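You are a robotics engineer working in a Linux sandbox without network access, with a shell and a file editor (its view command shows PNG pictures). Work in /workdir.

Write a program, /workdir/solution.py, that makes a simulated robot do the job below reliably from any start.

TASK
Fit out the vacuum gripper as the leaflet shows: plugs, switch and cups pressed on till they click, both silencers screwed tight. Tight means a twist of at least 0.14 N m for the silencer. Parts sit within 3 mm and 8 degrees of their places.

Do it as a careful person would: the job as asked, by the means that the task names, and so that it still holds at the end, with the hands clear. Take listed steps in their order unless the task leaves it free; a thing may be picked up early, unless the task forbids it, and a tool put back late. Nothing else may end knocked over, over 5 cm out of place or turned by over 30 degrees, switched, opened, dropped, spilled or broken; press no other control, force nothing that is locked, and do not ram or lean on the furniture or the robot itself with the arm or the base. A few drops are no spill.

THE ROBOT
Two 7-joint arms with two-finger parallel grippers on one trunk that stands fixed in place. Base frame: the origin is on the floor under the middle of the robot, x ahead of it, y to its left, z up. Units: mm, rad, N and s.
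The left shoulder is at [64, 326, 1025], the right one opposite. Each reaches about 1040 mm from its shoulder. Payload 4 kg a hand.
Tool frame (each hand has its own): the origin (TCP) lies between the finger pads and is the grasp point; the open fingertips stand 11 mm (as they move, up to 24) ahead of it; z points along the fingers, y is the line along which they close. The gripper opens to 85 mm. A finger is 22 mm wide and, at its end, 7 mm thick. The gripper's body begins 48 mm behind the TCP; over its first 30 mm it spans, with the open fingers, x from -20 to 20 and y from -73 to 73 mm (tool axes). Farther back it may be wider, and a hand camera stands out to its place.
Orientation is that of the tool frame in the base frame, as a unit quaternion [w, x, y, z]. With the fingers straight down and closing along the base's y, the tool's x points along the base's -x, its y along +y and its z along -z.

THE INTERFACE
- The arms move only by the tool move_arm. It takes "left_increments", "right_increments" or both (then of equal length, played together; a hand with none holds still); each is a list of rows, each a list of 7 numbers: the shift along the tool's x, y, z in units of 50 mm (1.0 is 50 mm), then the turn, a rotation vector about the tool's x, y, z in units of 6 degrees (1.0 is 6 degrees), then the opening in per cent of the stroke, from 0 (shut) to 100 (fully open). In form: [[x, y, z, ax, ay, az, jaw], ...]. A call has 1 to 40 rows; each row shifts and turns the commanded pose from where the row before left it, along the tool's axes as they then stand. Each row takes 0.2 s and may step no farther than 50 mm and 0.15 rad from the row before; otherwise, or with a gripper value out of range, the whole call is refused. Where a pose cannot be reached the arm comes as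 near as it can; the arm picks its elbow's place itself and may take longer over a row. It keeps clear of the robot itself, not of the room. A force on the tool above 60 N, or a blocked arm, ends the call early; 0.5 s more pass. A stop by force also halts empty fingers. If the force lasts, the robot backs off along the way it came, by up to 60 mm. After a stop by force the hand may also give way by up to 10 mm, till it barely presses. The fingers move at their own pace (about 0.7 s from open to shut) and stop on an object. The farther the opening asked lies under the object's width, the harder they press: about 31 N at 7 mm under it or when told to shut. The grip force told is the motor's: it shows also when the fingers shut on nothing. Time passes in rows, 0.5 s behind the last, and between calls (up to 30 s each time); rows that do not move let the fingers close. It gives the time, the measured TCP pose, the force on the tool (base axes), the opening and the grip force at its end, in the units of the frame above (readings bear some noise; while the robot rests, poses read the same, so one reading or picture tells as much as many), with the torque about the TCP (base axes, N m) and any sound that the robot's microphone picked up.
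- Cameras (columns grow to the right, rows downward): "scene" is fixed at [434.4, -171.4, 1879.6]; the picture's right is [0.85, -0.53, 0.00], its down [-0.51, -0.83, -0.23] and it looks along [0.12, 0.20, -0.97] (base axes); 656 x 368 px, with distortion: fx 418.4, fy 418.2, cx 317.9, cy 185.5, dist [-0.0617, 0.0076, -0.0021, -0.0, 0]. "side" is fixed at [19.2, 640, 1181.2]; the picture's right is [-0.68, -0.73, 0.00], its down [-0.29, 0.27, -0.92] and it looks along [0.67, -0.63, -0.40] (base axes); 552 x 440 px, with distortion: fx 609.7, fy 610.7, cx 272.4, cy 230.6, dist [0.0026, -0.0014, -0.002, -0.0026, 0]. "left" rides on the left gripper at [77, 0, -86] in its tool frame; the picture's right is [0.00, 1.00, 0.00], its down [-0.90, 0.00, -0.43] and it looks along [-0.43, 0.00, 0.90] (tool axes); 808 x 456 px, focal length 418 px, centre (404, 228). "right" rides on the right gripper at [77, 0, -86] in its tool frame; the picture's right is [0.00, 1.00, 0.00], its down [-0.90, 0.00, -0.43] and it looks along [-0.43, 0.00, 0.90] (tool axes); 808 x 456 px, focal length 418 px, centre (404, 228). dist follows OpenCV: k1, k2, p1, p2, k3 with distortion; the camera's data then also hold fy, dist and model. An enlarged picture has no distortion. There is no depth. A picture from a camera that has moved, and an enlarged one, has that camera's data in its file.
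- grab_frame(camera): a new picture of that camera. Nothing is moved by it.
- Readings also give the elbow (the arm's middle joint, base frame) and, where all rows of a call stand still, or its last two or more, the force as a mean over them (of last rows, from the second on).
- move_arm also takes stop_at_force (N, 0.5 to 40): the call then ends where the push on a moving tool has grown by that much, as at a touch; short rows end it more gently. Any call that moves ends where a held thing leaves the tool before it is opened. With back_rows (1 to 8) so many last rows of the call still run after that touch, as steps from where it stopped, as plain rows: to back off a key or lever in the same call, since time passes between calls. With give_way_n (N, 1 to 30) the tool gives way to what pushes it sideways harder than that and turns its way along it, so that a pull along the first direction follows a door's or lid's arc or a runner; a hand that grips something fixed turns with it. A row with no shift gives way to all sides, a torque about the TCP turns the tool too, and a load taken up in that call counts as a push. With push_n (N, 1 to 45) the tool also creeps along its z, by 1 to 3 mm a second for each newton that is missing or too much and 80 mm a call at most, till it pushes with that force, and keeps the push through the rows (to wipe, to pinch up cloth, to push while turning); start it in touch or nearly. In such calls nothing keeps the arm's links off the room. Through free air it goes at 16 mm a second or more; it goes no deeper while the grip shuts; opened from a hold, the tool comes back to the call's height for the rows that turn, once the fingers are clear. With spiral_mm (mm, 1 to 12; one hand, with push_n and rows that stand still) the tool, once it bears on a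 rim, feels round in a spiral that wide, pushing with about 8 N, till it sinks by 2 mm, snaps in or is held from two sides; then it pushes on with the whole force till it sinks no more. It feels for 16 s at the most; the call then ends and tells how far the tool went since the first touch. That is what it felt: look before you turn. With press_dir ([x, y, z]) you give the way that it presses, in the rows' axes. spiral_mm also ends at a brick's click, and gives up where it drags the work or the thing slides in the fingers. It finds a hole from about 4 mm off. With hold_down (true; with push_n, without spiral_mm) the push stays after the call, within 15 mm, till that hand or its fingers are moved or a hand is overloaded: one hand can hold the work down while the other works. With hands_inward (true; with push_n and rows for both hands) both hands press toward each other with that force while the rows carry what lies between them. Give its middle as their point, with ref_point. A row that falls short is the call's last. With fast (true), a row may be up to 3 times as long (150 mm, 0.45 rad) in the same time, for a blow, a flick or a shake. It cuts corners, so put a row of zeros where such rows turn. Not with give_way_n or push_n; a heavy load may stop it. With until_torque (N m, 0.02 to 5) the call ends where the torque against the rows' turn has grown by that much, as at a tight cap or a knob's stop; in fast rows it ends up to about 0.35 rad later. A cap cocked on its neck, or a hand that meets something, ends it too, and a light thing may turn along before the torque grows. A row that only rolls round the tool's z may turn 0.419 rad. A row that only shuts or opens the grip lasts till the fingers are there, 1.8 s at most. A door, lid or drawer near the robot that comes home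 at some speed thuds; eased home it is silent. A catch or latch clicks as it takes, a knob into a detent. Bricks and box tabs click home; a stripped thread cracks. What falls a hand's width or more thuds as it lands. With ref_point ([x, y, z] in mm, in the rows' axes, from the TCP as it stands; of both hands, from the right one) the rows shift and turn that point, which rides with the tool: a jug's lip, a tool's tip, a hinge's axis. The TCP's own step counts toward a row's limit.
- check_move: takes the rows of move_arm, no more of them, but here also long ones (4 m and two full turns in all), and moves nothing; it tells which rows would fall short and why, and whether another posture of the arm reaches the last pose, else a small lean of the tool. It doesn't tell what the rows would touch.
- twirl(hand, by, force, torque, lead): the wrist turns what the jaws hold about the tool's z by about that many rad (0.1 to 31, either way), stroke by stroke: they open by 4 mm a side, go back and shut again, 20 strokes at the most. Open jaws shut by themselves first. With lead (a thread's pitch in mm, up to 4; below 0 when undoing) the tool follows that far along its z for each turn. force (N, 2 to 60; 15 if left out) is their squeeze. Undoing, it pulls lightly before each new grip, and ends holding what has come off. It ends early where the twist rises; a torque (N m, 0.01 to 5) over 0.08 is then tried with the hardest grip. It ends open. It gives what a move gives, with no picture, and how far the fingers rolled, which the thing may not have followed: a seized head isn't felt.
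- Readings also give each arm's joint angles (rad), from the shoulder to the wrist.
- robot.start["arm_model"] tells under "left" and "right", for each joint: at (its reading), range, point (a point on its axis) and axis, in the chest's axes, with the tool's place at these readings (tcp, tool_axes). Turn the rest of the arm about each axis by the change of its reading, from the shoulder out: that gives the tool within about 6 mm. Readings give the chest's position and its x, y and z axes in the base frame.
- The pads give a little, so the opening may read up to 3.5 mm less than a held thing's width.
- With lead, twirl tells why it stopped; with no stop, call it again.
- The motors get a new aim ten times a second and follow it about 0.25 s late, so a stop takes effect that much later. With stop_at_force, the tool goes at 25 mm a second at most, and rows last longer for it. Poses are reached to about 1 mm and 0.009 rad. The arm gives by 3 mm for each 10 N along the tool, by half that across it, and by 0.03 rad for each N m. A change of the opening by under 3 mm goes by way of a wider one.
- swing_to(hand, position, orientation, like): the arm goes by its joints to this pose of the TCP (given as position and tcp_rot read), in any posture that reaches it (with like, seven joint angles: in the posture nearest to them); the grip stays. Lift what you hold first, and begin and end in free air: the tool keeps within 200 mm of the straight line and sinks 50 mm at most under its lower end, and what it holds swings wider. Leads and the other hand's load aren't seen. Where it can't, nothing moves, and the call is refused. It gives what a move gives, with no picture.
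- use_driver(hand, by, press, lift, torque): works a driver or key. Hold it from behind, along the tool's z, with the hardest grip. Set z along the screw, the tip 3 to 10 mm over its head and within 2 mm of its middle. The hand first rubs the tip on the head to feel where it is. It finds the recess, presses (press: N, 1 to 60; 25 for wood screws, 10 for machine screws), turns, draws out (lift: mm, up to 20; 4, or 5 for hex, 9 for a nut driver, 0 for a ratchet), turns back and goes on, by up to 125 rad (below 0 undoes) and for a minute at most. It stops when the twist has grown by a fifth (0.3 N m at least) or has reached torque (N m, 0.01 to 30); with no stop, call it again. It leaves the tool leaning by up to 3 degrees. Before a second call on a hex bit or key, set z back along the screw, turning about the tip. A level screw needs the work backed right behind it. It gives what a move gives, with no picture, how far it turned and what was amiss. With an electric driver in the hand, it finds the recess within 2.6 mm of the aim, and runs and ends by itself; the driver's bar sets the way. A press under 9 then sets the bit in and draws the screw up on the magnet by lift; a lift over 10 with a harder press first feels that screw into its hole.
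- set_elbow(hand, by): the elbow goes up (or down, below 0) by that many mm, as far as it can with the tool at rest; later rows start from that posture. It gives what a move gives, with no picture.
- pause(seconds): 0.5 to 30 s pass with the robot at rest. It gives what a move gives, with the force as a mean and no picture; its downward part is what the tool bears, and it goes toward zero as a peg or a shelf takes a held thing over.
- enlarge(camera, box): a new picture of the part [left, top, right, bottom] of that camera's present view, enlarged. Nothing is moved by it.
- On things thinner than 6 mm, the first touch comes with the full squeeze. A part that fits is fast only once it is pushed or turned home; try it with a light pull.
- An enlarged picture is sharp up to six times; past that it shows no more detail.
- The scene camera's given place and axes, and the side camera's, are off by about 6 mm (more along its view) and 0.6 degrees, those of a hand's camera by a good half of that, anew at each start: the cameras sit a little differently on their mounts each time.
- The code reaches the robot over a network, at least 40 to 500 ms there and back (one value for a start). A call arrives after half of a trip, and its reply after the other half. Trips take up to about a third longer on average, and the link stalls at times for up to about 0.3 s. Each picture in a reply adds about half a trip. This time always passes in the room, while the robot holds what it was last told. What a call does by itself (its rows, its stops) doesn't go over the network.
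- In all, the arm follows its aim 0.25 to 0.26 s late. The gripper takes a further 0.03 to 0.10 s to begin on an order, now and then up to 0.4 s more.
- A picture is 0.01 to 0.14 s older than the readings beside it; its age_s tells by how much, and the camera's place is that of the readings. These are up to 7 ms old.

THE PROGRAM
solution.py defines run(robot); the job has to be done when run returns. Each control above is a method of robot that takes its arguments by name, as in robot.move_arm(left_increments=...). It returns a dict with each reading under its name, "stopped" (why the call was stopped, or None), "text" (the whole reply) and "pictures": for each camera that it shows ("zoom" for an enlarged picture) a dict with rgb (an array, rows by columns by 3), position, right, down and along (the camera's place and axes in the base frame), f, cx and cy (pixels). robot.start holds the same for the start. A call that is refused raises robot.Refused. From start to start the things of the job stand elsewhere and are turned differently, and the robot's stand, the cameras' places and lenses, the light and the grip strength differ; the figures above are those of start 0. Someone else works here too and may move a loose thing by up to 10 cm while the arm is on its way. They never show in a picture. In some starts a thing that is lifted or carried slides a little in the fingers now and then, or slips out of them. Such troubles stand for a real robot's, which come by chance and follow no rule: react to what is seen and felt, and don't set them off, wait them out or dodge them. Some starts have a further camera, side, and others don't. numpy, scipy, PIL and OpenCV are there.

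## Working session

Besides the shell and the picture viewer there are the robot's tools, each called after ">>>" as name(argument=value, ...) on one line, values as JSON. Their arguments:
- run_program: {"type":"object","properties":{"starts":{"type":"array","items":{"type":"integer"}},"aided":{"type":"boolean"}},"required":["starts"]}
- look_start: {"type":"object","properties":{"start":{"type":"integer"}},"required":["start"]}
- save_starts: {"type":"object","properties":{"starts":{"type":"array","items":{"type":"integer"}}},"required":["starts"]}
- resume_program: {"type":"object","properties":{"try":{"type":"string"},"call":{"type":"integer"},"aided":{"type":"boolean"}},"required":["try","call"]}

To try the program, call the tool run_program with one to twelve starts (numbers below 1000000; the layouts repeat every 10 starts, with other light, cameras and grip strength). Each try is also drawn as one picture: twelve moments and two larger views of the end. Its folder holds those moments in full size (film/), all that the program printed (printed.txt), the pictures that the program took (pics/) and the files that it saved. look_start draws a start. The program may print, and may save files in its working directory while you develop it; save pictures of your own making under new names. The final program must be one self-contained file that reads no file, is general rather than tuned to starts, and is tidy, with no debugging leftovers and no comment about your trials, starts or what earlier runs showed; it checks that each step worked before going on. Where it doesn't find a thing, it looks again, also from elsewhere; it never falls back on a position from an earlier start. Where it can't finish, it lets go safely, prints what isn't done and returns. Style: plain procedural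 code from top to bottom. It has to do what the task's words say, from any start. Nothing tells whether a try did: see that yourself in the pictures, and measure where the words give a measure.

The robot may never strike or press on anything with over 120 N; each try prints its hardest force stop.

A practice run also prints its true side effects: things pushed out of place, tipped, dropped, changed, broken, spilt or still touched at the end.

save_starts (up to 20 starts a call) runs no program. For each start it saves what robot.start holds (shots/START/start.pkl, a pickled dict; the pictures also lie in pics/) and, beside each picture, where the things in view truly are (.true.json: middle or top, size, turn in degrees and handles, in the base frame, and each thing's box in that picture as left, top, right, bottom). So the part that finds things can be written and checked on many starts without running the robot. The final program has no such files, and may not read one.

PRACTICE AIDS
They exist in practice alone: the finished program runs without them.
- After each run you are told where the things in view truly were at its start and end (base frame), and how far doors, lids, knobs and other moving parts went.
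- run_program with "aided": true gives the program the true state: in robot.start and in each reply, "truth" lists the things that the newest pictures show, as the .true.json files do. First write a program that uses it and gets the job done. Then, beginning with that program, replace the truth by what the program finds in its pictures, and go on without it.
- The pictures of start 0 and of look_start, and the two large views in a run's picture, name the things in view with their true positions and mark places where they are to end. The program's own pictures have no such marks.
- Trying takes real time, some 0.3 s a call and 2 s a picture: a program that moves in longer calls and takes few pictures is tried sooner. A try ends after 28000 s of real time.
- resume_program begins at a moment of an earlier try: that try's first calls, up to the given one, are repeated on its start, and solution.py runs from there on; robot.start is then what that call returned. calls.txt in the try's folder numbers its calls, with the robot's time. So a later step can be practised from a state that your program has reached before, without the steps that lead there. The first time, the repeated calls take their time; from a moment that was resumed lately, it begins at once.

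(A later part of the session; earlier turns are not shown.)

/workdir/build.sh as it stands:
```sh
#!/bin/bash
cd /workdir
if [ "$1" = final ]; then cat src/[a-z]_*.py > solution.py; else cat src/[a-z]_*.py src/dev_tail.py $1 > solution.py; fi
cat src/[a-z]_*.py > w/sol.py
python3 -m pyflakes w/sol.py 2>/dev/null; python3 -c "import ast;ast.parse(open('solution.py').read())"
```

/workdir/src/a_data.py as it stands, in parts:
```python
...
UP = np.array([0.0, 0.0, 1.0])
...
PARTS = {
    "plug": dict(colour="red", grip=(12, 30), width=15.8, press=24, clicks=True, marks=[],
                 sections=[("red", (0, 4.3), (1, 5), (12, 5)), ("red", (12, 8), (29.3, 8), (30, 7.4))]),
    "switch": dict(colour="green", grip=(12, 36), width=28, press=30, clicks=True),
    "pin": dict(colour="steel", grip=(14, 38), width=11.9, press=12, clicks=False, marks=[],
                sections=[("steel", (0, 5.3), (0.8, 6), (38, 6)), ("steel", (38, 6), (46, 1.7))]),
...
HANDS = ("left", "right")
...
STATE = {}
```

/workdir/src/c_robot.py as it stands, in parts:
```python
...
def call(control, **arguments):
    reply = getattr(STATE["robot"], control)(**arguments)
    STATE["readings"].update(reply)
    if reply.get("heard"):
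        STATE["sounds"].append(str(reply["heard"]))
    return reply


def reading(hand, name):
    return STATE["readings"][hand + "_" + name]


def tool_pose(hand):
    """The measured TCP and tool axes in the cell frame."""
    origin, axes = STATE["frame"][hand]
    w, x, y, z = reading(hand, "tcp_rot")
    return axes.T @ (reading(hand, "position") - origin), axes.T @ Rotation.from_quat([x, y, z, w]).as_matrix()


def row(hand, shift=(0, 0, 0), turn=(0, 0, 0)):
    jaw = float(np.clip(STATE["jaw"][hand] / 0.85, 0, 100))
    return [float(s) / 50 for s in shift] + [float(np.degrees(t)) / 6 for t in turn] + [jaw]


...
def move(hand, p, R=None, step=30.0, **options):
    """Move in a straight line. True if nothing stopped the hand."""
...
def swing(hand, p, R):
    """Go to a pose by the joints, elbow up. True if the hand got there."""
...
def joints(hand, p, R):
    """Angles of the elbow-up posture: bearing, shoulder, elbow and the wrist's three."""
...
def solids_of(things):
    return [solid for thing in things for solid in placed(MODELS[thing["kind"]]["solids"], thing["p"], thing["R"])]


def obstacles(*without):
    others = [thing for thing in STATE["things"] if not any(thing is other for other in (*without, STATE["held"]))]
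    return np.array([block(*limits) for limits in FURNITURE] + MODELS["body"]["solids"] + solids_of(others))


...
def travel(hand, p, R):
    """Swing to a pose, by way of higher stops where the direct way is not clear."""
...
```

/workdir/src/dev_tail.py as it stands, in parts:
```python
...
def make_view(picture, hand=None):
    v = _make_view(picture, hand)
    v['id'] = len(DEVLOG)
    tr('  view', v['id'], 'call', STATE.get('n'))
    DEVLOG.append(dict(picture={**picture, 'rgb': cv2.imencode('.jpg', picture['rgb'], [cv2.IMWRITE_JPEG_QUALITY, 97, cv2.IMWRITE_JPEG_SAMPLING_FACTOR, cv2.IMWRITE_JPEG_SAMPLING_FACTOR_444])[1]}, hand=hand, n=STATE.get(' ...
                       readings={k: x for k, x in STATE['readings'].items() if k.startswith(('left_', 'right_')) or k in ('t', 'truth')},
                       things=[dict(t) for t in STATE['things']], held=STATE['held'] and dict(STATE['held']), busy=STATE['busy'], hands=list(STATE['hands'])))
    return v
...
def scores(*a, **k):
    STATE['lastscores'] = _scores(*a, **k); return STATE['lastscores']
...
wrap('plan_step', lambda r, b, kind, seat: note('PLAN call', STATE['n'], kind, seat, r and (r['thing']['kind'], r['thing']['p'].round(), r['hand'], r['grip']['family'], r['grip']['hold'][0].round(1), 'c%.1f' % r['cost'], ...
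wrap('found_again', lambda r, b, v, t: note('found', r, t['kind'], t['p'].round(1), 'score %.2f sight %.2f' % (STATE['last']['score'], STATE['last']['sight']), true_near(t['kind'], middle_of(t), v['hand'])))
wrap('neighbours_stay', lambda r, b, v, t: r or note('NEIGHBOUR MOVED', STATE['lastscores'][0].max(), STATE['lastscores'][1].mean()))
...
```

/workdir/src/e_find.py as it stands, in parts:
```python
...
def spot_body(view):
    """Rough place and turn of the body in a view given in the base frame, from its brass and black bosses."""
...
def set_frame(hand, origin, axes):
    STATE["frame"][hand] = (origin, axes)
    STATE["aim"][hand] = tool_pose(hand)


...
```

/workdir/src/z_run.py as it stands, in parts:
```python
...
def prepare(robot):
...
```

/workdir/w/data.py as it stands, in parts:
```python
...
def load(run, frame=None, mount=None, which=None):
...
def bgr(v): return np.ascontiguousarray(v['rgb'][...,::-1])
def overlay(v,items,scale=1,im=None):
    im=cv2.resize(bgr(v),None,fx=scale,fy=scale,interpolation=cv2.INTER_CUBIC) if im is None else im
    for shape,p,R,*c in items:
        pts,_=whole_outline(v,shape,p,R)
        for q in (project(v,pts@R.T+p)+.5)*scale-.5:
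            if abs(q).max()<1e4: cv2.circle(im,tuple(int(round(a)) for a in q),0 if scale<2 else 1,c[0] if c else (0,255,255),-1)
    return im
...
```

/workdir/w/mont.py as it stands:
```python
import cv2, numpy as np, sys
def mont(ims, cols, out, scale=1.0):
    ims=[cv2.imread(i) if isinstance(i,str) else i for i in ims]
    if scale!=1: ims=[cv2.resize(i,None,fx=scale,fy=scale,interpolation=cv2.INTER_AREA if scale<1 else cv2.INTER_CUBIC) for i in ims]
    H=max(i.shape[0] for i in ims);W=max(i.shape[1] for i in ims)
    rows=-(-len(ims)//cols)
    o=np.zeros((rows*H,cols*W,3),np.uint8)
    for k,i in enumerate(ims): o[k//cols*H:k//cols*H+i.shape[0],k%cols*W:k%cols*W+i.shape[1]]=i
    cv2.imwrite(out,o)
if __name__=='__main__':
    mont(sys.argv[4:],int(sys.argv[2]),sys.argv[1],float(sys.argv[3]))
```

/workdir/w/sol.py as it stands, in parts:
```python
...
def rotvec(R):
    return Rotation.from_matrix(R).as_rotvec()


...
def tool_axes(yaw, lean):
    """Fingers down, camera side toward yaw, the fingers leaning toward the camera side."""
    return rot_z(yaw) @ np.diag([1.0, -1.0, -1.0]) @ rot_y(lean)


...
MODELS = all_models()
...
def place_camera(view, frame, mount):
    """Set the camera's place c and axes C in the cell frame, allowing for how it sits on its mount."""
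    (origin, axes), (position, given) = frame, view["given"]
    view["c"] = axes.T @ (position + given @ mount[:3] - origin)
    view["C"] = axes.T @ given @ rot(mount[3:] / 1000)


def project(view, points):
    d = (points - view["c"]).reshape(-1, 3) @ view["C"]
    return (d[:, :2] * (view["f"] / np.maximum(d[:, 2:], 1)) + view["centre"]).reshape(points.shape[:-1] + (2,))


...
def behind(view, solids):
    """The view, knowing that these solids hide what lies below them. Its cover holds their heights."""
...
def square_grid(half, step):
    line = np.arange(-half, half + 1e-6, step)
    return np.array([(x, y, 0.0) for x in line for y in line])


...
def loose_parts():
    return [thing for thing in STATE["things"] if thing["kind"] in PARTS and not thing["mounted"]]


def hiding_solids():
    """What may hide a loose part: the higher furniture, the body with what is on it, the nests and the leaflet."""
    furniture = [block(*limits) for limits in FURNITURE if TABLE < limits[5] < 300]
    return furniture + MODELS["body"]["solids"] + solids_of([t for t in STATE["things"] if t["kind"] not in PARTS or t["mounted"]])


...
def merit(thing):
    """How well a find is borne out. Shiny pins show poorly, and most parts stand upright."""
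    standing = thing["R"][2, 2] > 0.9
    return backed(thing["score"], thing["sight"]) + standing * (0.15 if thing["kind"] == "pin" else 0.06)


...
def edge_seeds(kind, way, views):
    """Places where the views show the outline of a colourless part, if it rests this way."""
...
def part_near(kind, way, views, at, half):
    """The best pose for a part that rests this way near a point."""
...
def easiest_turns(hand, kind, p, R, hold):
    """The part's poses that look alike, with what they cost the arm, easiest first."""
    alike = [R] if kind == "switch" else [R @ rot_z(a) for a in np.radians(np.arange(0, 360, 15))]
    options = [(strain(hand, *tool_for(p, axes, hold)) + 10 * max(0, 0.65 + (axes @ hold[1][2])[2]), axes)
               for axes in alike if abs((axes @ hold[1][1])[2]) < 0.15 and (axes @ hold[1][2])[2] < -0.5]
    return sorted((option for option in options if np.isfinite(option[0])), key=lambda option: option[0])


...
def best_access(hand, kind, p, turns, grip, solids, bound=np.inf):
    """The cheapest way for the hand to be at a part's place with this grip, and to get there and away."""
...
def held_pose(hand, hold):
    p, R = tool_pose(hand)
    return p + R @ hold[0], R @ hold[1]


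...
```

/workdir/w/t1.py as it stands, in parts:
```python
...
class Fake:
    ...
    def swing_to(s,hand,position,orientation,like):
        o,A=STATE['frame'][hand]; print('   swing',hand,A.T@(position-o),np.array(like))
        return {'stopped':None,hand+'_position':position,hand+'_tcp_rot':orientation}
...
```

```bash
cd /workdir/runs && grep -v '^  view' 012_start2/trace.txt | awk '/PLAN call/{n++} n<=1' | cut -c1-330 | tail -48; echo ......; grep -v '^  view' 012_start2/trace.txt | awk '/PLAN call/{n++} n>=5 && n<=6' | cut -c1-200 | head -24
```

```text
  #3 t11.4 sw l [ 420.7  504.2 1135.1] y26 l6 op 85.2  dq [ 0.04  0.    0.05 -0.   -0.    0.    0.01]  
  #4 t19.7 sw r [ 419.9 -503.7 1135.2] y-26 l6 op 85.3  dq [-0.05  0.   -0.06 -0.    0.01 -0.   -0.01]  
  spot 2.1100347 [724.38 -29.49 790.  ]
  #5 t24.2 sw r [ 13.6 -47.  156.4] y114 l31 op 85.3  dq [-0.01  0.   -0.01 -0.    0.    0.   -0.  ]  
  calib 1 [-0.44 -0.97  0.19  3.48 -0.4   0.07  3.57 -3.88  1.03 -0.07] met 0.90
  #8 t33.2 sw r [111.2 -54.5 121.7] y144 l58 op 85.3  dq [-0.01  0.   -0.01 -0.    0.    0.   -0.  ]  
  calib 2 [-0.12 -1.63  0.13 -0.75  1.36  0.73  3.73 -4.4  -0.23  0.11] met 0.86
  #11 t43.3 sw r [-96.  -66.8 128.4] y69 l42 op 85.3  dq [ 0.   -0.01  0.01  0.01 -0.02 -0.01 -0.  ]  
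  calib 3 [-0.8   0.43 -0.27 -0.92  0.18  1.08  3.98 -5.04  1.22  1.42] met 0.84
  #14 t49.9 sw r [-30.2 -55.4  93.9] y24 l32 op 85.3  dq [ 0.02 -0.    0.04 -0.   -0.04 -0.02  0.02]  
  calib 4 [ 0.5   0.13  0.37  1.11  0.77  0.28  3.14 -5.69 -0.4   0.44] met 0.81
  #17 t60.2 sw r [ 468.4 -301.3  344.3] y64 l6 op 85.3  dq [ 0.    0.    0.   -0.   -0.   -0.    0.01]  
  #18 t63.8 sw l [-15.9 -46.2 156. ] y61 l31 op 85.2  dq [-0.01  0.   -0.02  0.    0.02  0.   -0.02]  
  calib 1 [ 1.07 -0.87 -0.1   1.1  -0.18  0.32 -1.78  5.45  2.29 -0.46] met 0.87
  #21 t69.4 sw l [ 81.2 -67.4 137. ] y76 l24 op 85.2  dq [ 0.01 -0.    0.03  0.   -0.03 -0.01  0.01]  
  calib 2 [ 0.7  -4.31 -0.28  0.35  3.5  -1.81 -1.18  7.23  1.43 -1.  ] met 0.82
  #24 t73.1 sw l [ 82.4 -64.3 244.3] y80 l32 op 85.2  dq [ 0.01 -0.    0.04  0.   -0.04 -0.01  0.01]  
  #25 t82.9 sw l [-117.3  -42.4  121.2] y16 l60 op 85.2  dq [-0.02  0.   -0.03 -0.    0.02 -0.01 -0.01]  
  calib 3 [-0.6   1.16 -0.5  -0.49  2.59 -0.16 -0.81  9.44  2.24  0.04] met 0.81
  #28 t89.1 sw l [-29.  -30.9 104.4] y-29 l13 op 85.2  dq [-0.01  0.   -0.02  0.    0.02 -0.01 -0.01]  
  calib 4 [-0.01 -0.14 -0.54  1.77  3.27 -0.58 -1.38  8.    0.32 -1.48] met 0.75
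  #31 t101.1 sw l [-261.5 -182.3  225.2] y95 l36 op 85.2  dq [ 0.05 -0.    0.07 -0.   -0.03 -0.01  0.04]  
  #34 t108.0 sw l [-248.4   59.1  237.4] y80 l15 op 85.2  dq [-0.    0.01 -0.   -0.02  0.    0.01  0.  ]  
  #37 t112.8 sw l [ -6.4  24.4 230.6] y91 l24 op 85.2  dq [ 0.01  0.01  0.04 -0.01 -0.04  0.01  0.02]  
  #40 t118.4 sw l [-540.  -296.9  345. ] y115 l6 op 85.2  dq [ 0.04 -0.    0.06  0.   -0.01 -0.    0.01]  
  #41 t122.1 sw r [298.2  53.7 240.2] y87 l13 op 85.3  dq [ 0.   -0.    0.01 -0.   -0.01  0.   -0.  ]  
  #44 t129.1 sw r [ 265.1 -165.5  226.2] y92 l34 op 85.3  dq [-0.01 -0.   -0.01  0.    0.02 -0.   -0.02]  
  #47 t135.6 sw r [  -1.  -199.4  224.8] y88 l37 op 85.3  dq [ 0.01 -0.    0.03 -0.   -0.03 -0.01  0.03]  
  calib 7 [ 0.04 -0.04  0.37 -2.93  0.39 -0.03  3.11 -6.78  1.31  3.36] met 0.78
  calib 7 [ 0.13 -0.1  -0.74 -5.18  1.98 -0.43 -1.62  8.56  5.13  3.61] met 0.71
>> things 14 views; missing {} lea[-62 169]:1.03 lef[-219  -14]:0.84 rig[235 -40]:0.76 cup[  30 -100]:0.94 cup[ -92 -114]:0.92 cup[ 142 -178]:0.85 plu[ 343 -107]:0.82 cup[380   0]:0.82 car[-379 -104]:0.79 plu[-44 -90]:0.70 car[-226   37]:0.70 swi[235  90]:0.69 sil[-105 -181]:0.90 sle[-343   53]:0.88 sle[ 259 -142]:0.84 sle[-313 
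>> PLAN call 49 plug [ 50. -50.   2.] ('plug', array([-44., -90., -50.]), 'right', (0, 0), array([ 4. ,  0. , 41.4]), 'c1.6', 'seat')
  #50 t169.0 mo r [  -0.5 -199.5  224.9] y88 l37 op 27.7  F [ 0.8 -0.2 -0.4] T [ 0.01  0.02 -0.02]  
  #51 t172.8 sw r [-43.4 -94.2 125.9] y90 l0 op 27.7  dq [ 0.   -0.    0.    0.01  0.   -0.01 -0.  ]  
>> found True plug [-44.1 -90.  -49.8] score 0.52 sight 0.72 TRUE-EST [ 1.5 -1.5 -0.6] tilt 0
  #54 t180.7 mo r [-43.8 -94.3  10.5] y90 l-0 op 27.7  F [-0.6 -0.2 -0.5] T [ 0.02  0.01 -0.03] {'stop_at_force': 8} 
>> found False plug [-44.1 -90.  -49.8] score 0.00 sight 0.45 TRUE-EST [ 36.5 -75.5  -7.6] tilt 90
  #57 t185.4 mo r [-42.7 -93.8 125.5] y90 l0 op 27.7  F [ 0.3 -0.2 -0.7] T [ 0.04 -0.01 -0.06]  
>> PICK FAILED
  #58 t188.6 sw r [-264.4 -182.7  225.4] y90 l36 op 27.7  dq [ 0.01  0.    0.02 -0.01 -0.02 -0.    0.02]  
  #61 t195.6 sw r [ 469.5 -300.7  344.5] y64 l6 op 27.7  dq [ 0.   -0.    0.01  0.   -0.   -0.    0.01]  
  #62 t199.1 sw l [-248.4   58.9  236.4] y81 l15 op 85.2  dq [-0.01  0.01 -0.03 -0.01  0.03  0.01 -0.01]  
  #65 t203.8 sw l [ -5.6  24.2 229.8] y92 l24 op 85.2  dq [ 0.   -0.    0.01  0.   -0.01 -0.    0.  ]  
  #68 t209.5 sw l [-538.5 -300.3  345.2] y116 l6 op 85.2  dq [ 0.04 -0.    0.06  0.   -0.01 -0.    0.02]  
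  #69 t213.2 sw r [298.2  53.7 239.4] y87 l13 op 27.7  dq [ 0.    0.01  0.01 -0.01 -0.01  0.01  0.  ]  
  #72 t220.1 sw r [ 265.6 -165.1  225.9] y92 l34 op 27.7  dq [-0.01  0.   -0.01 -0.    0.02  0.01 -0.02]  
  #75 t226.6 sw r [  -1.5 -199.4  224.6] y88 l37 op 27.7  dq [ 0.02  0.    0.02  0.   -0.01 -0.01  0.01]  
>> things 7 views; missing {} lef[-219  -14]:0.88 rig[235 -40]:0.81 cup[ 142 -178]:0.96 cup[  30 -100]:0.91 cup[ -92 -115]:0.89 cup[380   0]:0.87 car[-379 -104]:0.83 plu[ 344 -107]:0.81 swi[235  90]:0.72 car[-225   37]:0.64 plu[  -2 -178]L:0.61 sle[-343   53]:0.89 sil[331  85]:0.86 sle[-313 -178]:0.83 sle[407 -56]:0.83 sle[ 259 
......
>> PLAN call 153 plug [-45.  -2.   2.] ('plug', array([-195., -146.,  -42.]), 'right', (0, 38), array([-8.9,  0. , 39. ]), 'c8.2', 'seat')
  #154 t424.9 mo r [-202.7 -165.   116.4] y-108 l-0 op 28.0  F [ 0.1  0.4 -0.5] T [ 0.05 -0.01 -0.01]  
  #155 t428.9 sw r [-207.  -180.   110.2] y-108 l-52 op 27.5  dq [-0.    0.    0.   -0.01 -0.01  0.01  0.01]  
>> found False plug [-195.4 -146.   -42. ] score 0.00 sight 0.00 TRUE-EST [-0.5 -2.3 -0.4] tilt 90
>> PICK FAILED
  #158 t439.1 sw r [-263.8 -182.8  225.3] y91 l36 op 27.5  dq [ 0.01 -0.    0.02  0.   -0.02 -0.    0.02]  
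  #161 t446.1 sw r [ 469.5 -300.3  345. ] y64 l6 op 27.9  dq [ 0.01 -0.    0.02  0.   -0.   -0.    0.  ]  
  #162 t449.5 sw l [-247.9   58.8  237. ] y81 l15 op 85.2  dq [-0.01  0.   -0.04 -0.01  0.03  0.   -0.01]  
  #165 t454.4 sw l [ -6.3  24.3 230.2] y92 l24 op 85.2  dq [ 0.   -0.01  0.01  0.01 -0.   -0.01 -0.  ]  
  #168 t460.2 sw l [-538.5 -300.6  345.1] y116 l6 op 85.2  dq [ 0.05 -0.    0.06  0.   -0.01 -0.    0.01]  
  #169 t463.7 sw r [298.   54.2 239.6] y87 l13 op 27.9  dq [ 0.   -0.    0.01  0.   -0.01 -0.    0.01]  
  #172 t470.7 sw r [ 265.6 -165.5  225.9] y92 l34 op 27.9  dq [-0.01 -0.   -0.01  0.    0.02 -0.   -0.02]  
  #175 t477.2 sw r [  -1.4 -199.5  225. ] y88 l37 op 27.9  dq [ 0.    0.    0.01 -0.01 -0.02 -0.    0.02]  
>> things 7 views; missing {} lea[-78 113]:0.32 lef[-219  -14]:0.89 rig[235 -40]:0.79 cup[ 142 -178]:0.96 cup[  30 -100]:0.89 cup[ -92 -115]:0.88 cup[380   0]:0.87 car[-379 -104]:0.76 swi[235  90]:0.6
>> PLAN call 177 plug [-45.  -2.   2.] ('plug', array([-196., -148.,  -42.]), 'right', (0, 38), array([-8.9,  0. , 39. ]), 'c8.4', 'seat')
  #178 t505.5 mo r [  -1.1 -199.4  224.9] y88 l37 op 27.9  F [ 0.2 -0.7 -0.6] T [ 0.02 -0.03 -0.01]  
  #179 t513.8 sw r [-207.6 -182.6  109.9] y-109 l-53 op 27.8  dq [-0.01 -0.   -0.01  0.01  0.01 -0.   -0.01]  
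>> found False plug [-195.7 -148.1  -41.8] score 0.00 sight 0.00 TRUE-EST [ 0.  -0.3 -0.4] tilt 90
  #182 t517.1 mo r [-207.5 -182.6  109.8] y-109 l-53 op 27.8  F [ 0.4 -0.7  0.1] T [-0.01  0.02 -0.06]  
>> PICK FAILED
  #183 t525.3 sw r [-264.4 -181.9  225.1] y91 l36 op 28.1  dq [ 0.01  0.    0.03 -0.   -0.03 -0.    0.02]  
  #186 t532.3 sw r [ 469.9 -300.6  344.4] y64 l6 op 28.1  dq [ 0.07 -0.    0.08  0.   -0.   -0.    0.01]  
  #187 t535.9 sw l [-247.1   59.1  236.7] y81 l15 op 85.2  dq [-0.01 -0.   -0.02  0.    0.02 -0.   -0.  ]  
  #190 t540.8 sw l [ -6.8  24.6 230.1] y91 l24 op 85.2  dq [-0.    0.    0.01 -0.   -0.02  0.    0.01]  
```

```bash
cd /workdir/w && cat >> data.py <<'EOF'
def LOG(run): return pickle.load(open(f'/workdir/runs/{run}/log.pkl','rb'))
def at_view(d,k):
    e=d['log'][k]
    STATE.update(frame=e['frame'],mount=e['mount'],readings=e['readings'],things=[dict(t) for t in e['things']],held=None,busy=e['busy'],hands=e['hands'],jaw=dict.fromkeys(HANDS,85.),fresh=False)
    if e['held']:
        STATE['held']=[t for t in STATE['things'] if t['kind']==e['held']['kind'] and np.allclose(t['p'],e['held']['p'])][0]
    v=make_view({**e['picture'],'rgb':cv2.imdecode(e['picture']['rgb'],1)},e['hand']); v['entry']=e; v['id']=k
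    return v
def crop(im,v,P,half,scale=1):
    c=((project(v,P[None])[0]+.5)*scale).astype(int); h=int(half*scale)
    im=cv2.copyMakeBorder(im,h,h,h,h,cv2.BORDER_CONSTANT); c=np.clip(c,0,[im.shape[1]-2*h,im.shape[0]-2*h])
    return im[c[1]:c[1]+2*h,c[0]:c[0]+2*h]
def first_holds(d):
    return [k for k,e in enumerate(d['log']) if e['held'] and not d['log'][k-1]['held']]
EOF
cat > h1.py <<'EOF'
from data import *
d=LOG('012_start7'); ims=[]; seen={}
for k in first_holds(d):
    v=at_view(d,k); h=STATE['held']
    seen[h['kind']]=seen.get(h['kind'],0)+1
    if seen[h['kind']]>(2 if h['kind']=='pin' else 1): continue
    p,R=held_pose(v['hand'],h['hold'])
    im=overlay(v,[(MODELS[h['kind']]['shape'],p,R)],2)
    ims.append(crop(im,v,p+R@MODELS[h['kind']]['middle'],130,2)); print(k,h['kind'],v['f'])
cv2.imwrite('a.png',np.vstack([np.hstack(ims[:4]),np.hstack(ims[4:8])]))
EOF
python3 h1.py; grep '>> things' ../runs/012_start7/trace.txt | grep -o 'pin\[[^:]*:[0-9.]*' | tr '\n' ' '
```

```text
25 plug 656.5
33 switch 647.8
37 pin 685.9
49 pin 668.2
53 cartridge 713.3
62 silencer 663.6
72 sleeve 608.5
143 cup 650.0
pin[-322  112]:0.79 pin[255 -84]L:0.42 pin[-322  112]:0.80 pin[  3 -66]L:0.43 pin[  81 -102]:0.76 
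```

View /workdir/w/a.png

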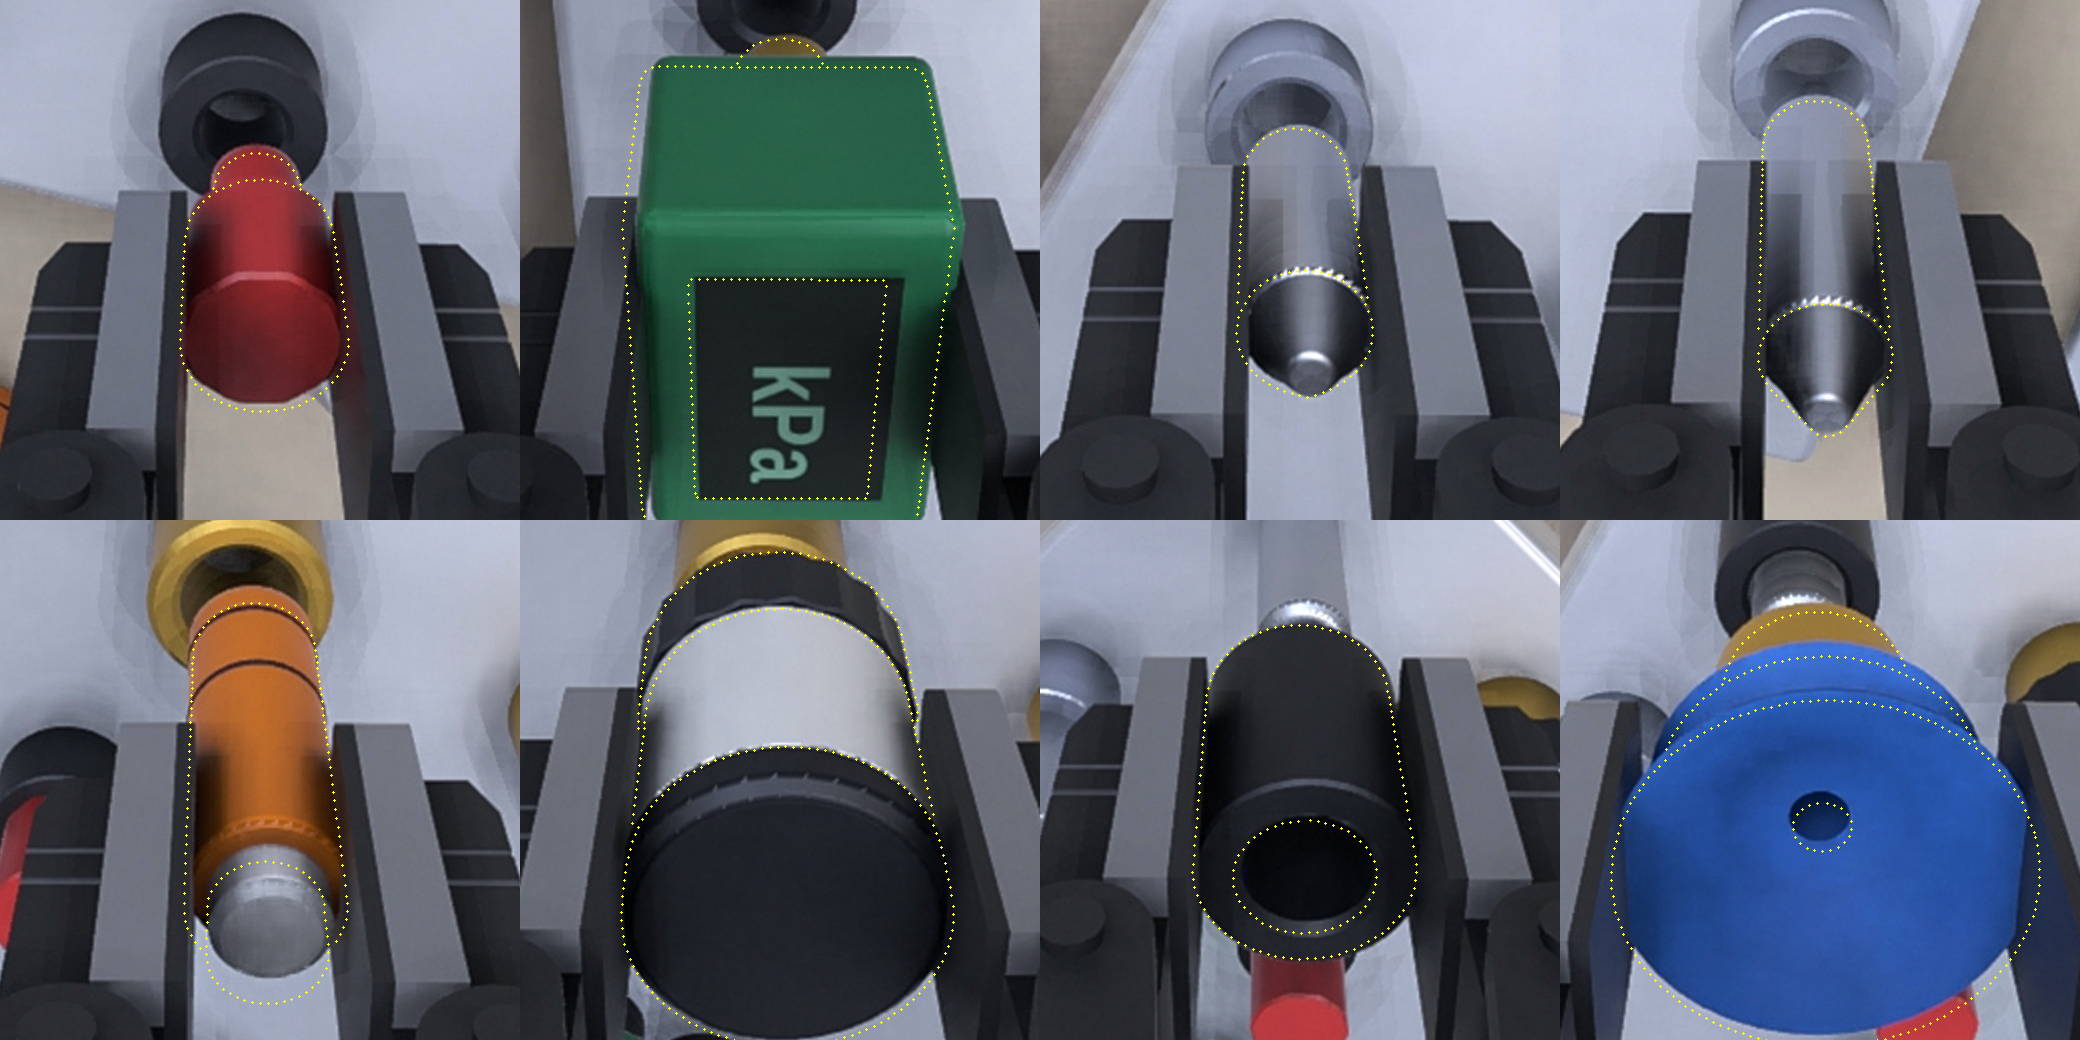

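```bash
cd /workdir/w && grep -v '^  view' ../runs/012_start2/trace.txt | sed -n '/#92 t/,/#96 t/p' | cut -c1-150; cat > h2.py <<'EOF'
from data import *
d=LOG('012_start7')
K=[k for k,e in enumerate(d['log']) if e['hand']][:17]
V=[at_view(d,k) for k in K]
e=d['log'][K[-1]+1]
for v in V: place_camera(v,e['frame']['right'],e['mount']['right'])
STATE['things']=[dict(t) for t in e['things'] if t['kind']!='pin']
P=np.array([81,-102,-50.]); ims=[]
W=[behind(v,hiding_solids()+solids_of(loose_parts())) for v in V]
for v in W:
    s,si=scores('pin',[v],P,np.eye(3),square_grid(2,.5))
    print(v['id'],v['c'].round(),'dist %.0f'%np.linalg.norm(v['c']-P),'score %.2f sight %.2f'%(s.max(),si.mean()))
    if si.mean()>.1: ims.append(cv2.resize(crop(overlay(v,[(MODELS['pin']['shape'],P,np.eye(3))],1) if 0 else bgr(v),v,P+23*UP,45),(270,270),interpolation=cv2.INTER_CUBIC))
print([s.round() for s in edge_seeds('pin',np.eye(3),W[:10])])
t=part_near('pin',np.eye(3),W[:10],P,8); print(t['p'],t['score'],t['sight'],merit(t))
print([(t['kind'],t['p'].round(),t['R'][:,2].round(1)) for t in STATE['things'] if np.linalg.norm(t['p']-P)<70])
ims+= [ims[0]*0]*(12-len(ims))
cv2.imwrite('a.png',np.vstack([np.hstack(ims[:6]),np.hstack(ims[6:12])]))
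EOF
python3 h2.py
```

```text
  #92 t289.4 mo r [317.2 -63.3 127.4] y120 l-20 op 16.0  F [ 0.3 -0.5  0.6] T [ 0.01  0.01 -0.03]  
  !! swing_to refused it found no way there; nothing moved
  #93 t291.4 sw r [316.1 -53.8 248.4] y119 l-10 op 16.0  dq [-0.    0.   -0.   -0.01 -0.    0.01  0.  ]  
  !! swing_to refused it found no way there; nothing moved
  #94 t293.3 sw r [317.1 -68.6 369.1] y118 l0 op 16.0  dq [-0.    0.   -0.   -0.01  0.    0.    0.  ]  
>> TRAVEL FAILED
  #95 t297.7 sw r [-202.5 -162.8  128.3] y-123 l-20 op 16.0  dq [-0.01  0.   -0.02 -0.    0.01  0.    0.  ]  
  #96 t303.6 mo r [-200.8 -163.8    9. ] y-123 l-20 op 16.0  F [-0.1 -0.1  0.3] T [-0.03 -0.    0.  ] {'stop_at_force': 5} 
2 [-675. -505.  490.] dist 1013 score 0.00 sight 0.00
3 [-207.  -38.  491.] dist 616 score 0.00 sight 0.00
4 [-832. -809.  490.] dist 1275 score 0.00 sight 0.00
5 [ 94. 125. 490.] dist 586 score 0.30 sight 0.26
6 [  3. -23. 271.] dist 340 score 0.51 sight 1.00
7 [136. -24. 231.] dist 297 score 0.45 sight 1.00
8 [-156.  -58.  229.] dist 369 score 0.47 sight 1.00
9 [-21. -50. 203.] dist 278 score 0.60 sight 1.00
10 [-257. -169.  342.] dist 522 score 0.61 sight 0.50
11 [-245.  110.  342.] dist 552 score 0.77 sight 0.60
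12 [ 15. 129. 343.] dist 460 score 0.58 sight 0.73
13 [284. 110. 342.] dist 489 score 0.00 sight 0.00
14 [ 261. -146.  342.] dist 434 score 0.57 sight 1.00
15 [  -5. -191.  342.] dist 411 score 0.59 sight 1.00
16 [ 171. -167.  224.] dist 296 score 0.00 sight 0.00
17 [414.  41. 262.] dist 478 score 0.00 sight 0.00
18 [395. 120. 302.] dist 521 score 0.00 sight 0.00
[array([-22., -46.,   0.]), array([-322.,  111.,  -50.]), array([ -2., -44.,   0.]), array([-340., -184.,  -50.]), array([195.,  -2., -44.]), array([92., 46.,  0.]), array([108.,  -2.,   0.]), array([198., 221., -50.]), array([220., -52., -44.]), array([-348., -159.,  -50.]), array([222., 236., -50.]), array([  80., -102.,  -50.]), array([-42.,  -4.,   0.]), array([185., 226., -50.])]
[  80.84 -101.55  -49.96] 0.4811893469745978 4.513513513513513 0.6311893469745978
[]
```

View /workdir/w/a.png

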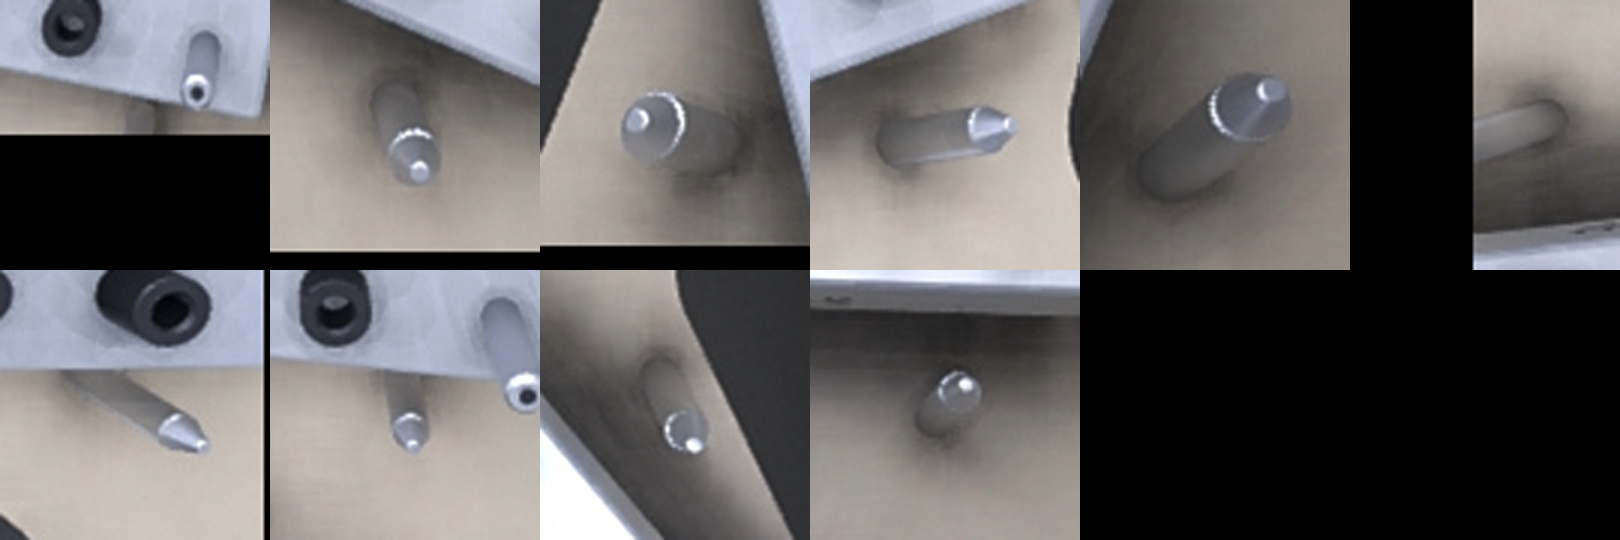

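```bash
cd /workdir/w && grep -h 'spot' ../runs/012_start7/trace.txt; cat > h3.py <<'EOF'
from data import *
def ang(R): return 'y%d l%d'%(np.degrees(np.arctan2(R[0,1],-R[1,1])),np.degrees(np.arcsin(R[2,0])))
d=LOG('012_start2')
k=first_holds(d)[0]; v=at_view(d,k); h=STATE['held']
a=best_access('right','plug',np.array([50,-50,2.]),easiest_turns('right','plug',np.array([50,-50,2.]),np.eye(3),h['hold']),h,obstacles())
p,R=a['way'][-1]; print(p,ang(R),joints('right',p,R)); print(joints('right',np.array([317,-63,127.]),tool_axes(np.radians(120),np.radians(-20))), joints('right',np.array([-202,-163,128.]),tool_axes(np.radians(-123),np.radians(-20))))
s=pickle.load(open('../shots/2/start.pkl','rb'))
for j in s['arm_model']['right']['joints'] if 'joints' in s['arm_model']['right'] else [s['arm_model']['right']]: print(j if isinstance(j,dict) and 'range' not in j else j['range'])
d=LOG('012_start7'); cv2.imwrite('a.png',np.hstack([cv2.imdecode(d['log'][k]['picture']['rgb'],1)[...,::-1] for k in (0,1)]))
EOF
python3 h3.py
```

```text
  spot 1.0233195 [ 539.03 -410.23  790.  ]
  spot 1.0720339 [ 537.55 -408.48  790.  ]
  spot 0.3136452 [655.42 -52.32 790.  ]
  spot 0.92614 [ 518.96 -495.68  790.  ]
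  spot 0.51987255 [631.13 396.91 790.  ]
  spot 1.8741226 [ 520.59 -511.08  790.  ]
[ 53.39 -48.04 128.46] y29 l-20 [0.22 1.07 0.56 0.33 1.62 1.27]
[ 0.05  1.1   0.49 -0.16  1.86 -0.5 ] [ 0.94  1.1   0.49 -0.35  1.53 -1.62]
[[-3.05433, 3.05433], [-2.19911, 2.19911], [-3.05433, 3.05433], [0.03491, 2.53073], [-3.05433, 3.05433], [-2.04204, 2.04204], [-3.05433, 3.05433]]
```

View /workdir/w/a.png

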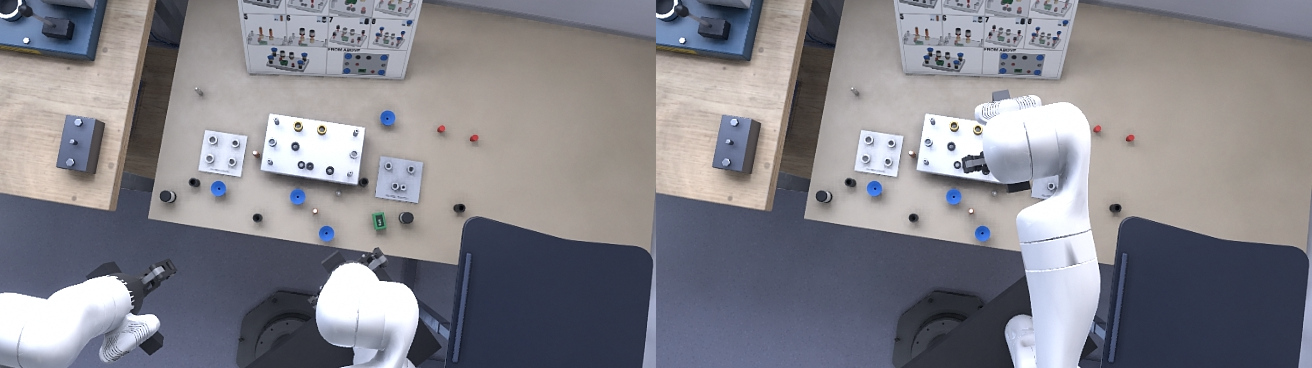

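```bash
cd /workdir && python3 - <<'EOF'
import pickle
d=pickle.load(open('runs/012_start2/log.pkl','rb'))
o,A=d['frame']['right']
open('w/exp.py','w').write('''
def _run(robot):
    prepare(robot)
    set_frame('right', np.array(%r), np.array(%r))
    h='right'
    def T(x,y,z,yaw,lean): return np.array([x,y,z],float), tool_axes(np.radians(yaw),np.radians(lean))
    home=T(317,-63,127,120,-20)
    print(swing(h,*home))
    for g in [(53.4,-48,128.5,30,-20),(53.4,-48,128.5,45,-20),(53.4,-48,128.5,15,-20),(53.4,-48,128.5,30,-15),(53.4,-48,128.5,0,-20)]:
        p,R=T(*g); ok=swing(h,p,R); print(g,joints(h,p,R),ok)
        if not ok:
            a,B=tool_pose(h)
            r=robot.check_move(right_increments=[row(h,B.T@(p-a),rotvec(B.T@R))]); print(r['text'][:400])
            origin, axes = STATE["frame"][h]
            x, y, z, w = Rotation.from_matrix(axes @ R).as_quat()
            try:
                r=call('swing_to',hand=h,position=(origin+axes@p).tolist(),orientation=[float(w),float(x),float(y),float(z)]) if 0 else robot.swing_to(hand=h,position=(origin+axes@p).tolist(),orientation=[float(w),float(x),float(y),float(z)])
                STATE['readings'].update(r); STATE['aim'][h]=tool_pose(h); print('without like', r['right_joint angles'])
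            except robot.Refused as e:
                print('without like refused', e)
                print('by rows', move(h,p,R), tool_pose(h)[0], reading(h,'joint angles'))
        swing(h,*home)
'''%(o.tolist(),A.tolist()))
EOF
./build.sh w/exp.py
```

```text
(no output)
```

>>> run_program(starts=[2], aided=true)

```text
start 2: the program ran to its end; ended at 88 s after 15 calls; force stops 0; side effects: none; picture: runs/013_start2/film.png
truly, at the start (base frame, mm): spacer sleeve middle [773.0, 308.0, 755.0], turned 21.0 degrees; spacer sleeve middle [542.0, 278.0, 755.0], turned 0.0 degrees; spacer sleeve middle [578.0, -294.0, 755.0], turned 124.0 degrees; spacer sleeve middle [664.0, -442.0, 755.0], turned -94.0 degrees; pump cartridge middle [758.0, 190.0, 772.0], turned -134.0 degrees; locating pin middle [519.0, -12.0, 763.0], turned 87.0 degrees; pump cartridge middle [616.0, 344.0, 766.0], turned 85.0 degrees; locating pin middle [601.0, 264.0, 763.0], turned 90.0 degrees; suction cup middle [605.0, 57.0, 757.0], turned 75.0 degrees; suction cup middle [620.0, -65.0, 757.0], turned -116.0 degrees; suction cup middle [720.0, -415.0, 757.0], turned 77.0 degrees; suction cup middle [542.0, -177.0, 757.0], turned 38.0 degrees; silencer middle [539.0, 70.0, 762.0], turned 49.0 degrees; blanking plug middle [629.0, 8.0, 755.0], turned 95.0 degrees; silencer middle [805.0, -366.0, 762.0], turned 57.0 degrees; blanking plug middle [612.0, -379.0, 755.0], turned 6.0 degrees
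truly, at the end (base frame, mm): spacer sleeve middle [773.0, 308.0, 755.0], turned 21.0 degrees; spacer sleeve middle [542.0, 278.0, 755.0], turned 0.0 degrees; spacer sleeve middle [578.0, -294.0, 755.0], turned 124.0 degrees; spacer sleeve middle [664.0, -442.0, 755.0], turned -94.0 degrees; pump cartridge middle [758.0, 190.0, 772.0], turned -134.0 degrees; locating pin middle [519.0, -12.0, 763.0], turned 87.0 degrees; pump cartridge middle [616.0, 344.0, 766.0], turned 85.0 degrees; locating pin middle [601.0, 264.0, 763.0], turned 90.0 degrees; suction cup middle [605.0, 57.0, 757.0], turned 75.0 degrees; suction cup middle [620.0, -65.0, 757.0], turned -116.0 degrees; suction cup middle [720.0, -415.0, 757.0], turned 77.0 degrees; suction cup middle [542.0, -177.0, 757.0], turned 38.0 degrees; silencer middle [539.0, 70.0, 762.0], turned 49.0 degrees; blanking plug middle [629.0, 8.0, 755.0], turned 95.0 degrees; silencer middle [805.0, -366.0, 762.0], turned 57.0 degrees; blanking plug middle [612.0, -379.0, 755.0], turned 6.0 degrees
True
(53.4, -48, 128.5, 30, -20) [0.22 1.07 0.56 0.33 1.62 1.27] True
(53.4, -48, 128.5, 45, -20) [0.24 1.22 0.21 0.31 1.88 1.09] True
(53.4, -48, 128.5, 15, -20) [0.22 0.96 0.78 0.35 1.42 1.47] True
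(53.4, -48, 128.5, 30, -15) [0.26 1.03 0.61 0.25 1.57 1.3 ] True
(53.4, -48, 128.5, 0, -20) [0.22 0.88 0.96 0.36 1.24 1.68] True
cpu 0 calls 15 views 0 t 88 {}
```

>>> save_starts(starts=[10,11,12,13,14,15,16,17,18,19,20,21,22,23,24,25,26,27,28,29])

```text
shots/10: start.pkl, pics/000_scene.true.json, pics/000_right.true.json, pics/000_left.true.json, pics/000_side.true.json
shots/11: start.pkl, pics/000_scene.true.json, pics/000_right.true.json, pics/000_left.true.json, pics/000_side.true.json
shots/12: start.pkl, pics/000_scene.true.json, pics/000_right.true.json, pics/000_left.true.json, pics/000_side.true.json
shots/13: start.pkl, pics/000_scene.true.json, pics/000_right.true.json, pics/000_left.true.json, pics/000_side.true.json
shots/14: start.pkl, pics/000_scene.true.json, pics/000_right.true.json, pics/000_left.true.json, pics/000_side.true.json
shots/15: start.pkl, pics/000_scene.true.json, pics/000_right.true.json, pics/000_left.true.json, pics/000_side.true.json
shots/16: start.pkl, pics/000_scene.true.json, pics/000_right.true.json, pics/000_left.true.json, pics/000_side.true.json
shots/17: start.pkl, pics/000_scene.true.json, pics/000_right.true.json, pics/000_left.true.json, pics/000_side.true.json
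shots/18: start.pkl, pics/000_scene.true.json, pics/000_right.true.json, pics/000_left.true.json, pics/000_side.true.json
shots/19: start.pkl, pics/000_scene.true.json, pics/000_right.true.json, pics/000_left.true.json, pics/000_side.true.json
shots/20: start.pkl, pics/000_scene.true.json, pics/000_right.true.json, pics/000_left.true.json, pics/000_side.true.json
shots/21: start.pkl, pics/000_scene.true.json, pics/000_right.true.json, pics/000_left.true.json, pics/000_side.true.json
shots/22: start.pkl, pics/000_scene.true.json, pics/000_right.true.json, pics/000_left.true.json, pics/000_side.true.json
shots/23: start.pkl, pics/000_scene.true.json, pics/000_right.true.json, pics/000_left.true.json, pics/000_side.true.json
shots/24: start.pkl, pics/000_scene.true.json, pics/000_right.true.json, pics/000_left.true.json, pics/000_side.true.json
shots/25: start.pkl, pics/000_scene.true.json, pics/000_right.true.json, pics/000_left.true.json, pics/000_side.true.json
shots/26: start.pkl, pics/000_scene.true.json, pics/000_right.true.json, pics/000_left.true.json, pics/000_side.true.json
shots/27: start.pkl, pics/000_scene.true.json, pics/000_right.true.json, pics/000_left.true.json, pics/000_side.true.json
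shots/28: start.pkl, pics/000_scene.true.json, pics/000_right.true.json, pics/000_left.true.json, pics/000_side.true.json
shots/29: start.pkl, pics/000_scene.true.json, pics/000_right.true.json, pics/000_left.true.json, pics/000_side.true.json
```

```bash
cd /workdir/w && cat > h4.py <<'EOF'
from data import *
def ang(R): return 'y%d l%d'%(np.degrees(np.arctan2(R[0,1],-R[1,1])),np.degrees(np.arcsin(R[2,0])))
d=LOG('012_start2')
k=first_holds(d)[0]; v=at_view(d,k); h=STATE['held']
o,A=STATE['frame']['right']
STATE['readings']=dict(STATE['readings'])
p,R=np.array([317.2,-63.3,127.4]),tool_axes(np.radians(120),np.radians(-20))
x,y,z,w=Rotation.from_matrix(A@R).as_quat()
STATE['readings'].update({'right_position':o+A@p,'right_tcp_rot':[w,x,y,z]})
print([(t['kind'],t['p'].round()) for t in STATE['things'] if t['kind'] not in PARTS])
a=best_access('right','plug',np.array([50,-50,2.]),easiest_turns('right','plug',np.array([50,-50,2.]),np.eye(3),h['hold']),h,obstacles())
def sw(hand,p,R): print('swing',p.round(),ang(R),joints(hand,p,R)); return True
sol.swing=sw
print(travel('right',*a['way'][-1]))
EOF
python3 h4.py; sed -n '88,97p' ../runs/012_start2/calls.txt | cut -c1-400
cat > h5.py <<'EOF'
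from data import *
STATE.update(frame={},mount={})
cal=pickle.load(open('cal011.pkl','rb'))
for i in range(30):
    s=pickle.load(open(f'../shots/{i}/start.pkl','rb'))
    sc,o,A=spot_body(make_view(s['pictures']['scene'])); O,B=cal[i%10][0]['right']
    print(i,'%.2f e%.0f a%.0f'%(sc,np.linalg.norm(o-O),np.degrees(rotvec(A@B.T)[2])),end=' | ')
EOF
python3 h5.py
```

```text
[('left nest', array([-219.,  -14.,  -50.])), ('right nest', array([235., -40., -51.]))]
swing [ 53. -48. 128.] y30 l-19 [0.22 1.07 0.56 0.33 1.62 1.27]
True
88 281.4 s move_arm
89 282.7 s move_arm
90 285.1 s move_arm
91 286.3 s move_arm
92 289.4 s move_arm
93 291.4 s swing_to
94 293.3 s swing_to
95 297.7 s swing_to
96 303.6 s move_arm
97 304.9 s pause
0 2.53 e4 a-0 | 1 2.29 e12 a1 | 2 2.11 e6 a0 | 3 2.54 e6 a-0 | 4 2.40 e6 a-1 | 5 2.44 e5 a3 | 6 1.95 e10 a1 | 7 1.02 e91 a43 | 8 2.03 e19 a-1 | 9 2.54 e5 a-3 | 10 2.36 e18 a-0 | 11 2.55 e8 a1 | 12 2.51 e11 a4 | 13 2.55 e12 a-2 | 14 2.02 e10 a1 | 15 2.53 e12 a1 | 16 2.38 e8 a1 | 17 2.53 e4 a-1 | 18 2.35 e10 a1 | 19 2.53 e9 a-1 | 20 2.47 e6 a4 | 21 2.20 e10 a-1 | 22 2.49 e10 a-2 | 23 1.59 e12 a2 | 24 1.74 e1 a1 | 25 2.52 e3 a-1 | 26 2.41 e22 a-3 | 27 2.17 e11 a3 | 28 2.36 e9 a1 | 29 2.26 e3 a1 | 
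```

```bash
cd /workdir && grep -c refused runs/012_start7/trace.txt runs/012_start2/trace.txt; python3 - <<'EOF'
import pickle
d=pickle.load(open('runs/012_start2/log.pkl','rb'))
o,A=d['frame']['right']
open('w/exp.py','w').write('''
def _run(robot):
    STATE.update(robot=robot, readings=dict(robot.start), sounds=[], things=[], doubts=[], busy=None, held=None, hands=[], aim={}, frame={}, jaw=dict(left=85,right=0), mount=dict.fromkeys(HANDS, np.zeros(6)))
    set_frame('right', np.array(%r), np.array(%r))
    h='right'
    def T(x,y,z,yaw,lean): return np.array([x,y,z],float), tool_axes(np.radians(yaw),np.radians(lean))
    home=tool_pose(h)
    for g in [(53.4,-48,128.5,30,-20),(53.4,-48,160,30,-20),(53.4,-48,128.5,15,-20),(53.4,-48,128.5,30,-15),(53.4,-48,128.5,0,-20),(53.4,-48,128.5,30,-20)]:
        p,R=T(*g); ok=swing(h,p,R); print(g,joints(h,p,R),ok)
        if ok: print(' back',swing(h,*home))
    p,R=T(53.4,-48,128.5,30,-20)
    a,B=tool_pose(h)
    r=robot.check_move(right_increments=[row(h,B.T@(p-a),rotvec(B.T@R))]); print(r['text'][:400])
    print('by rows', move(h,p,R), tool_pose(h)[0], reading(h,'joint angles'), reading('left','position'), reading('left','elbow'))
'''%(o.tolist(),A.tolist()))
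EOF
./build.sh w/exp.py
```

```text
runs/012_start7/trace.txt:0
runs/012_start2/trace.txt:2
```

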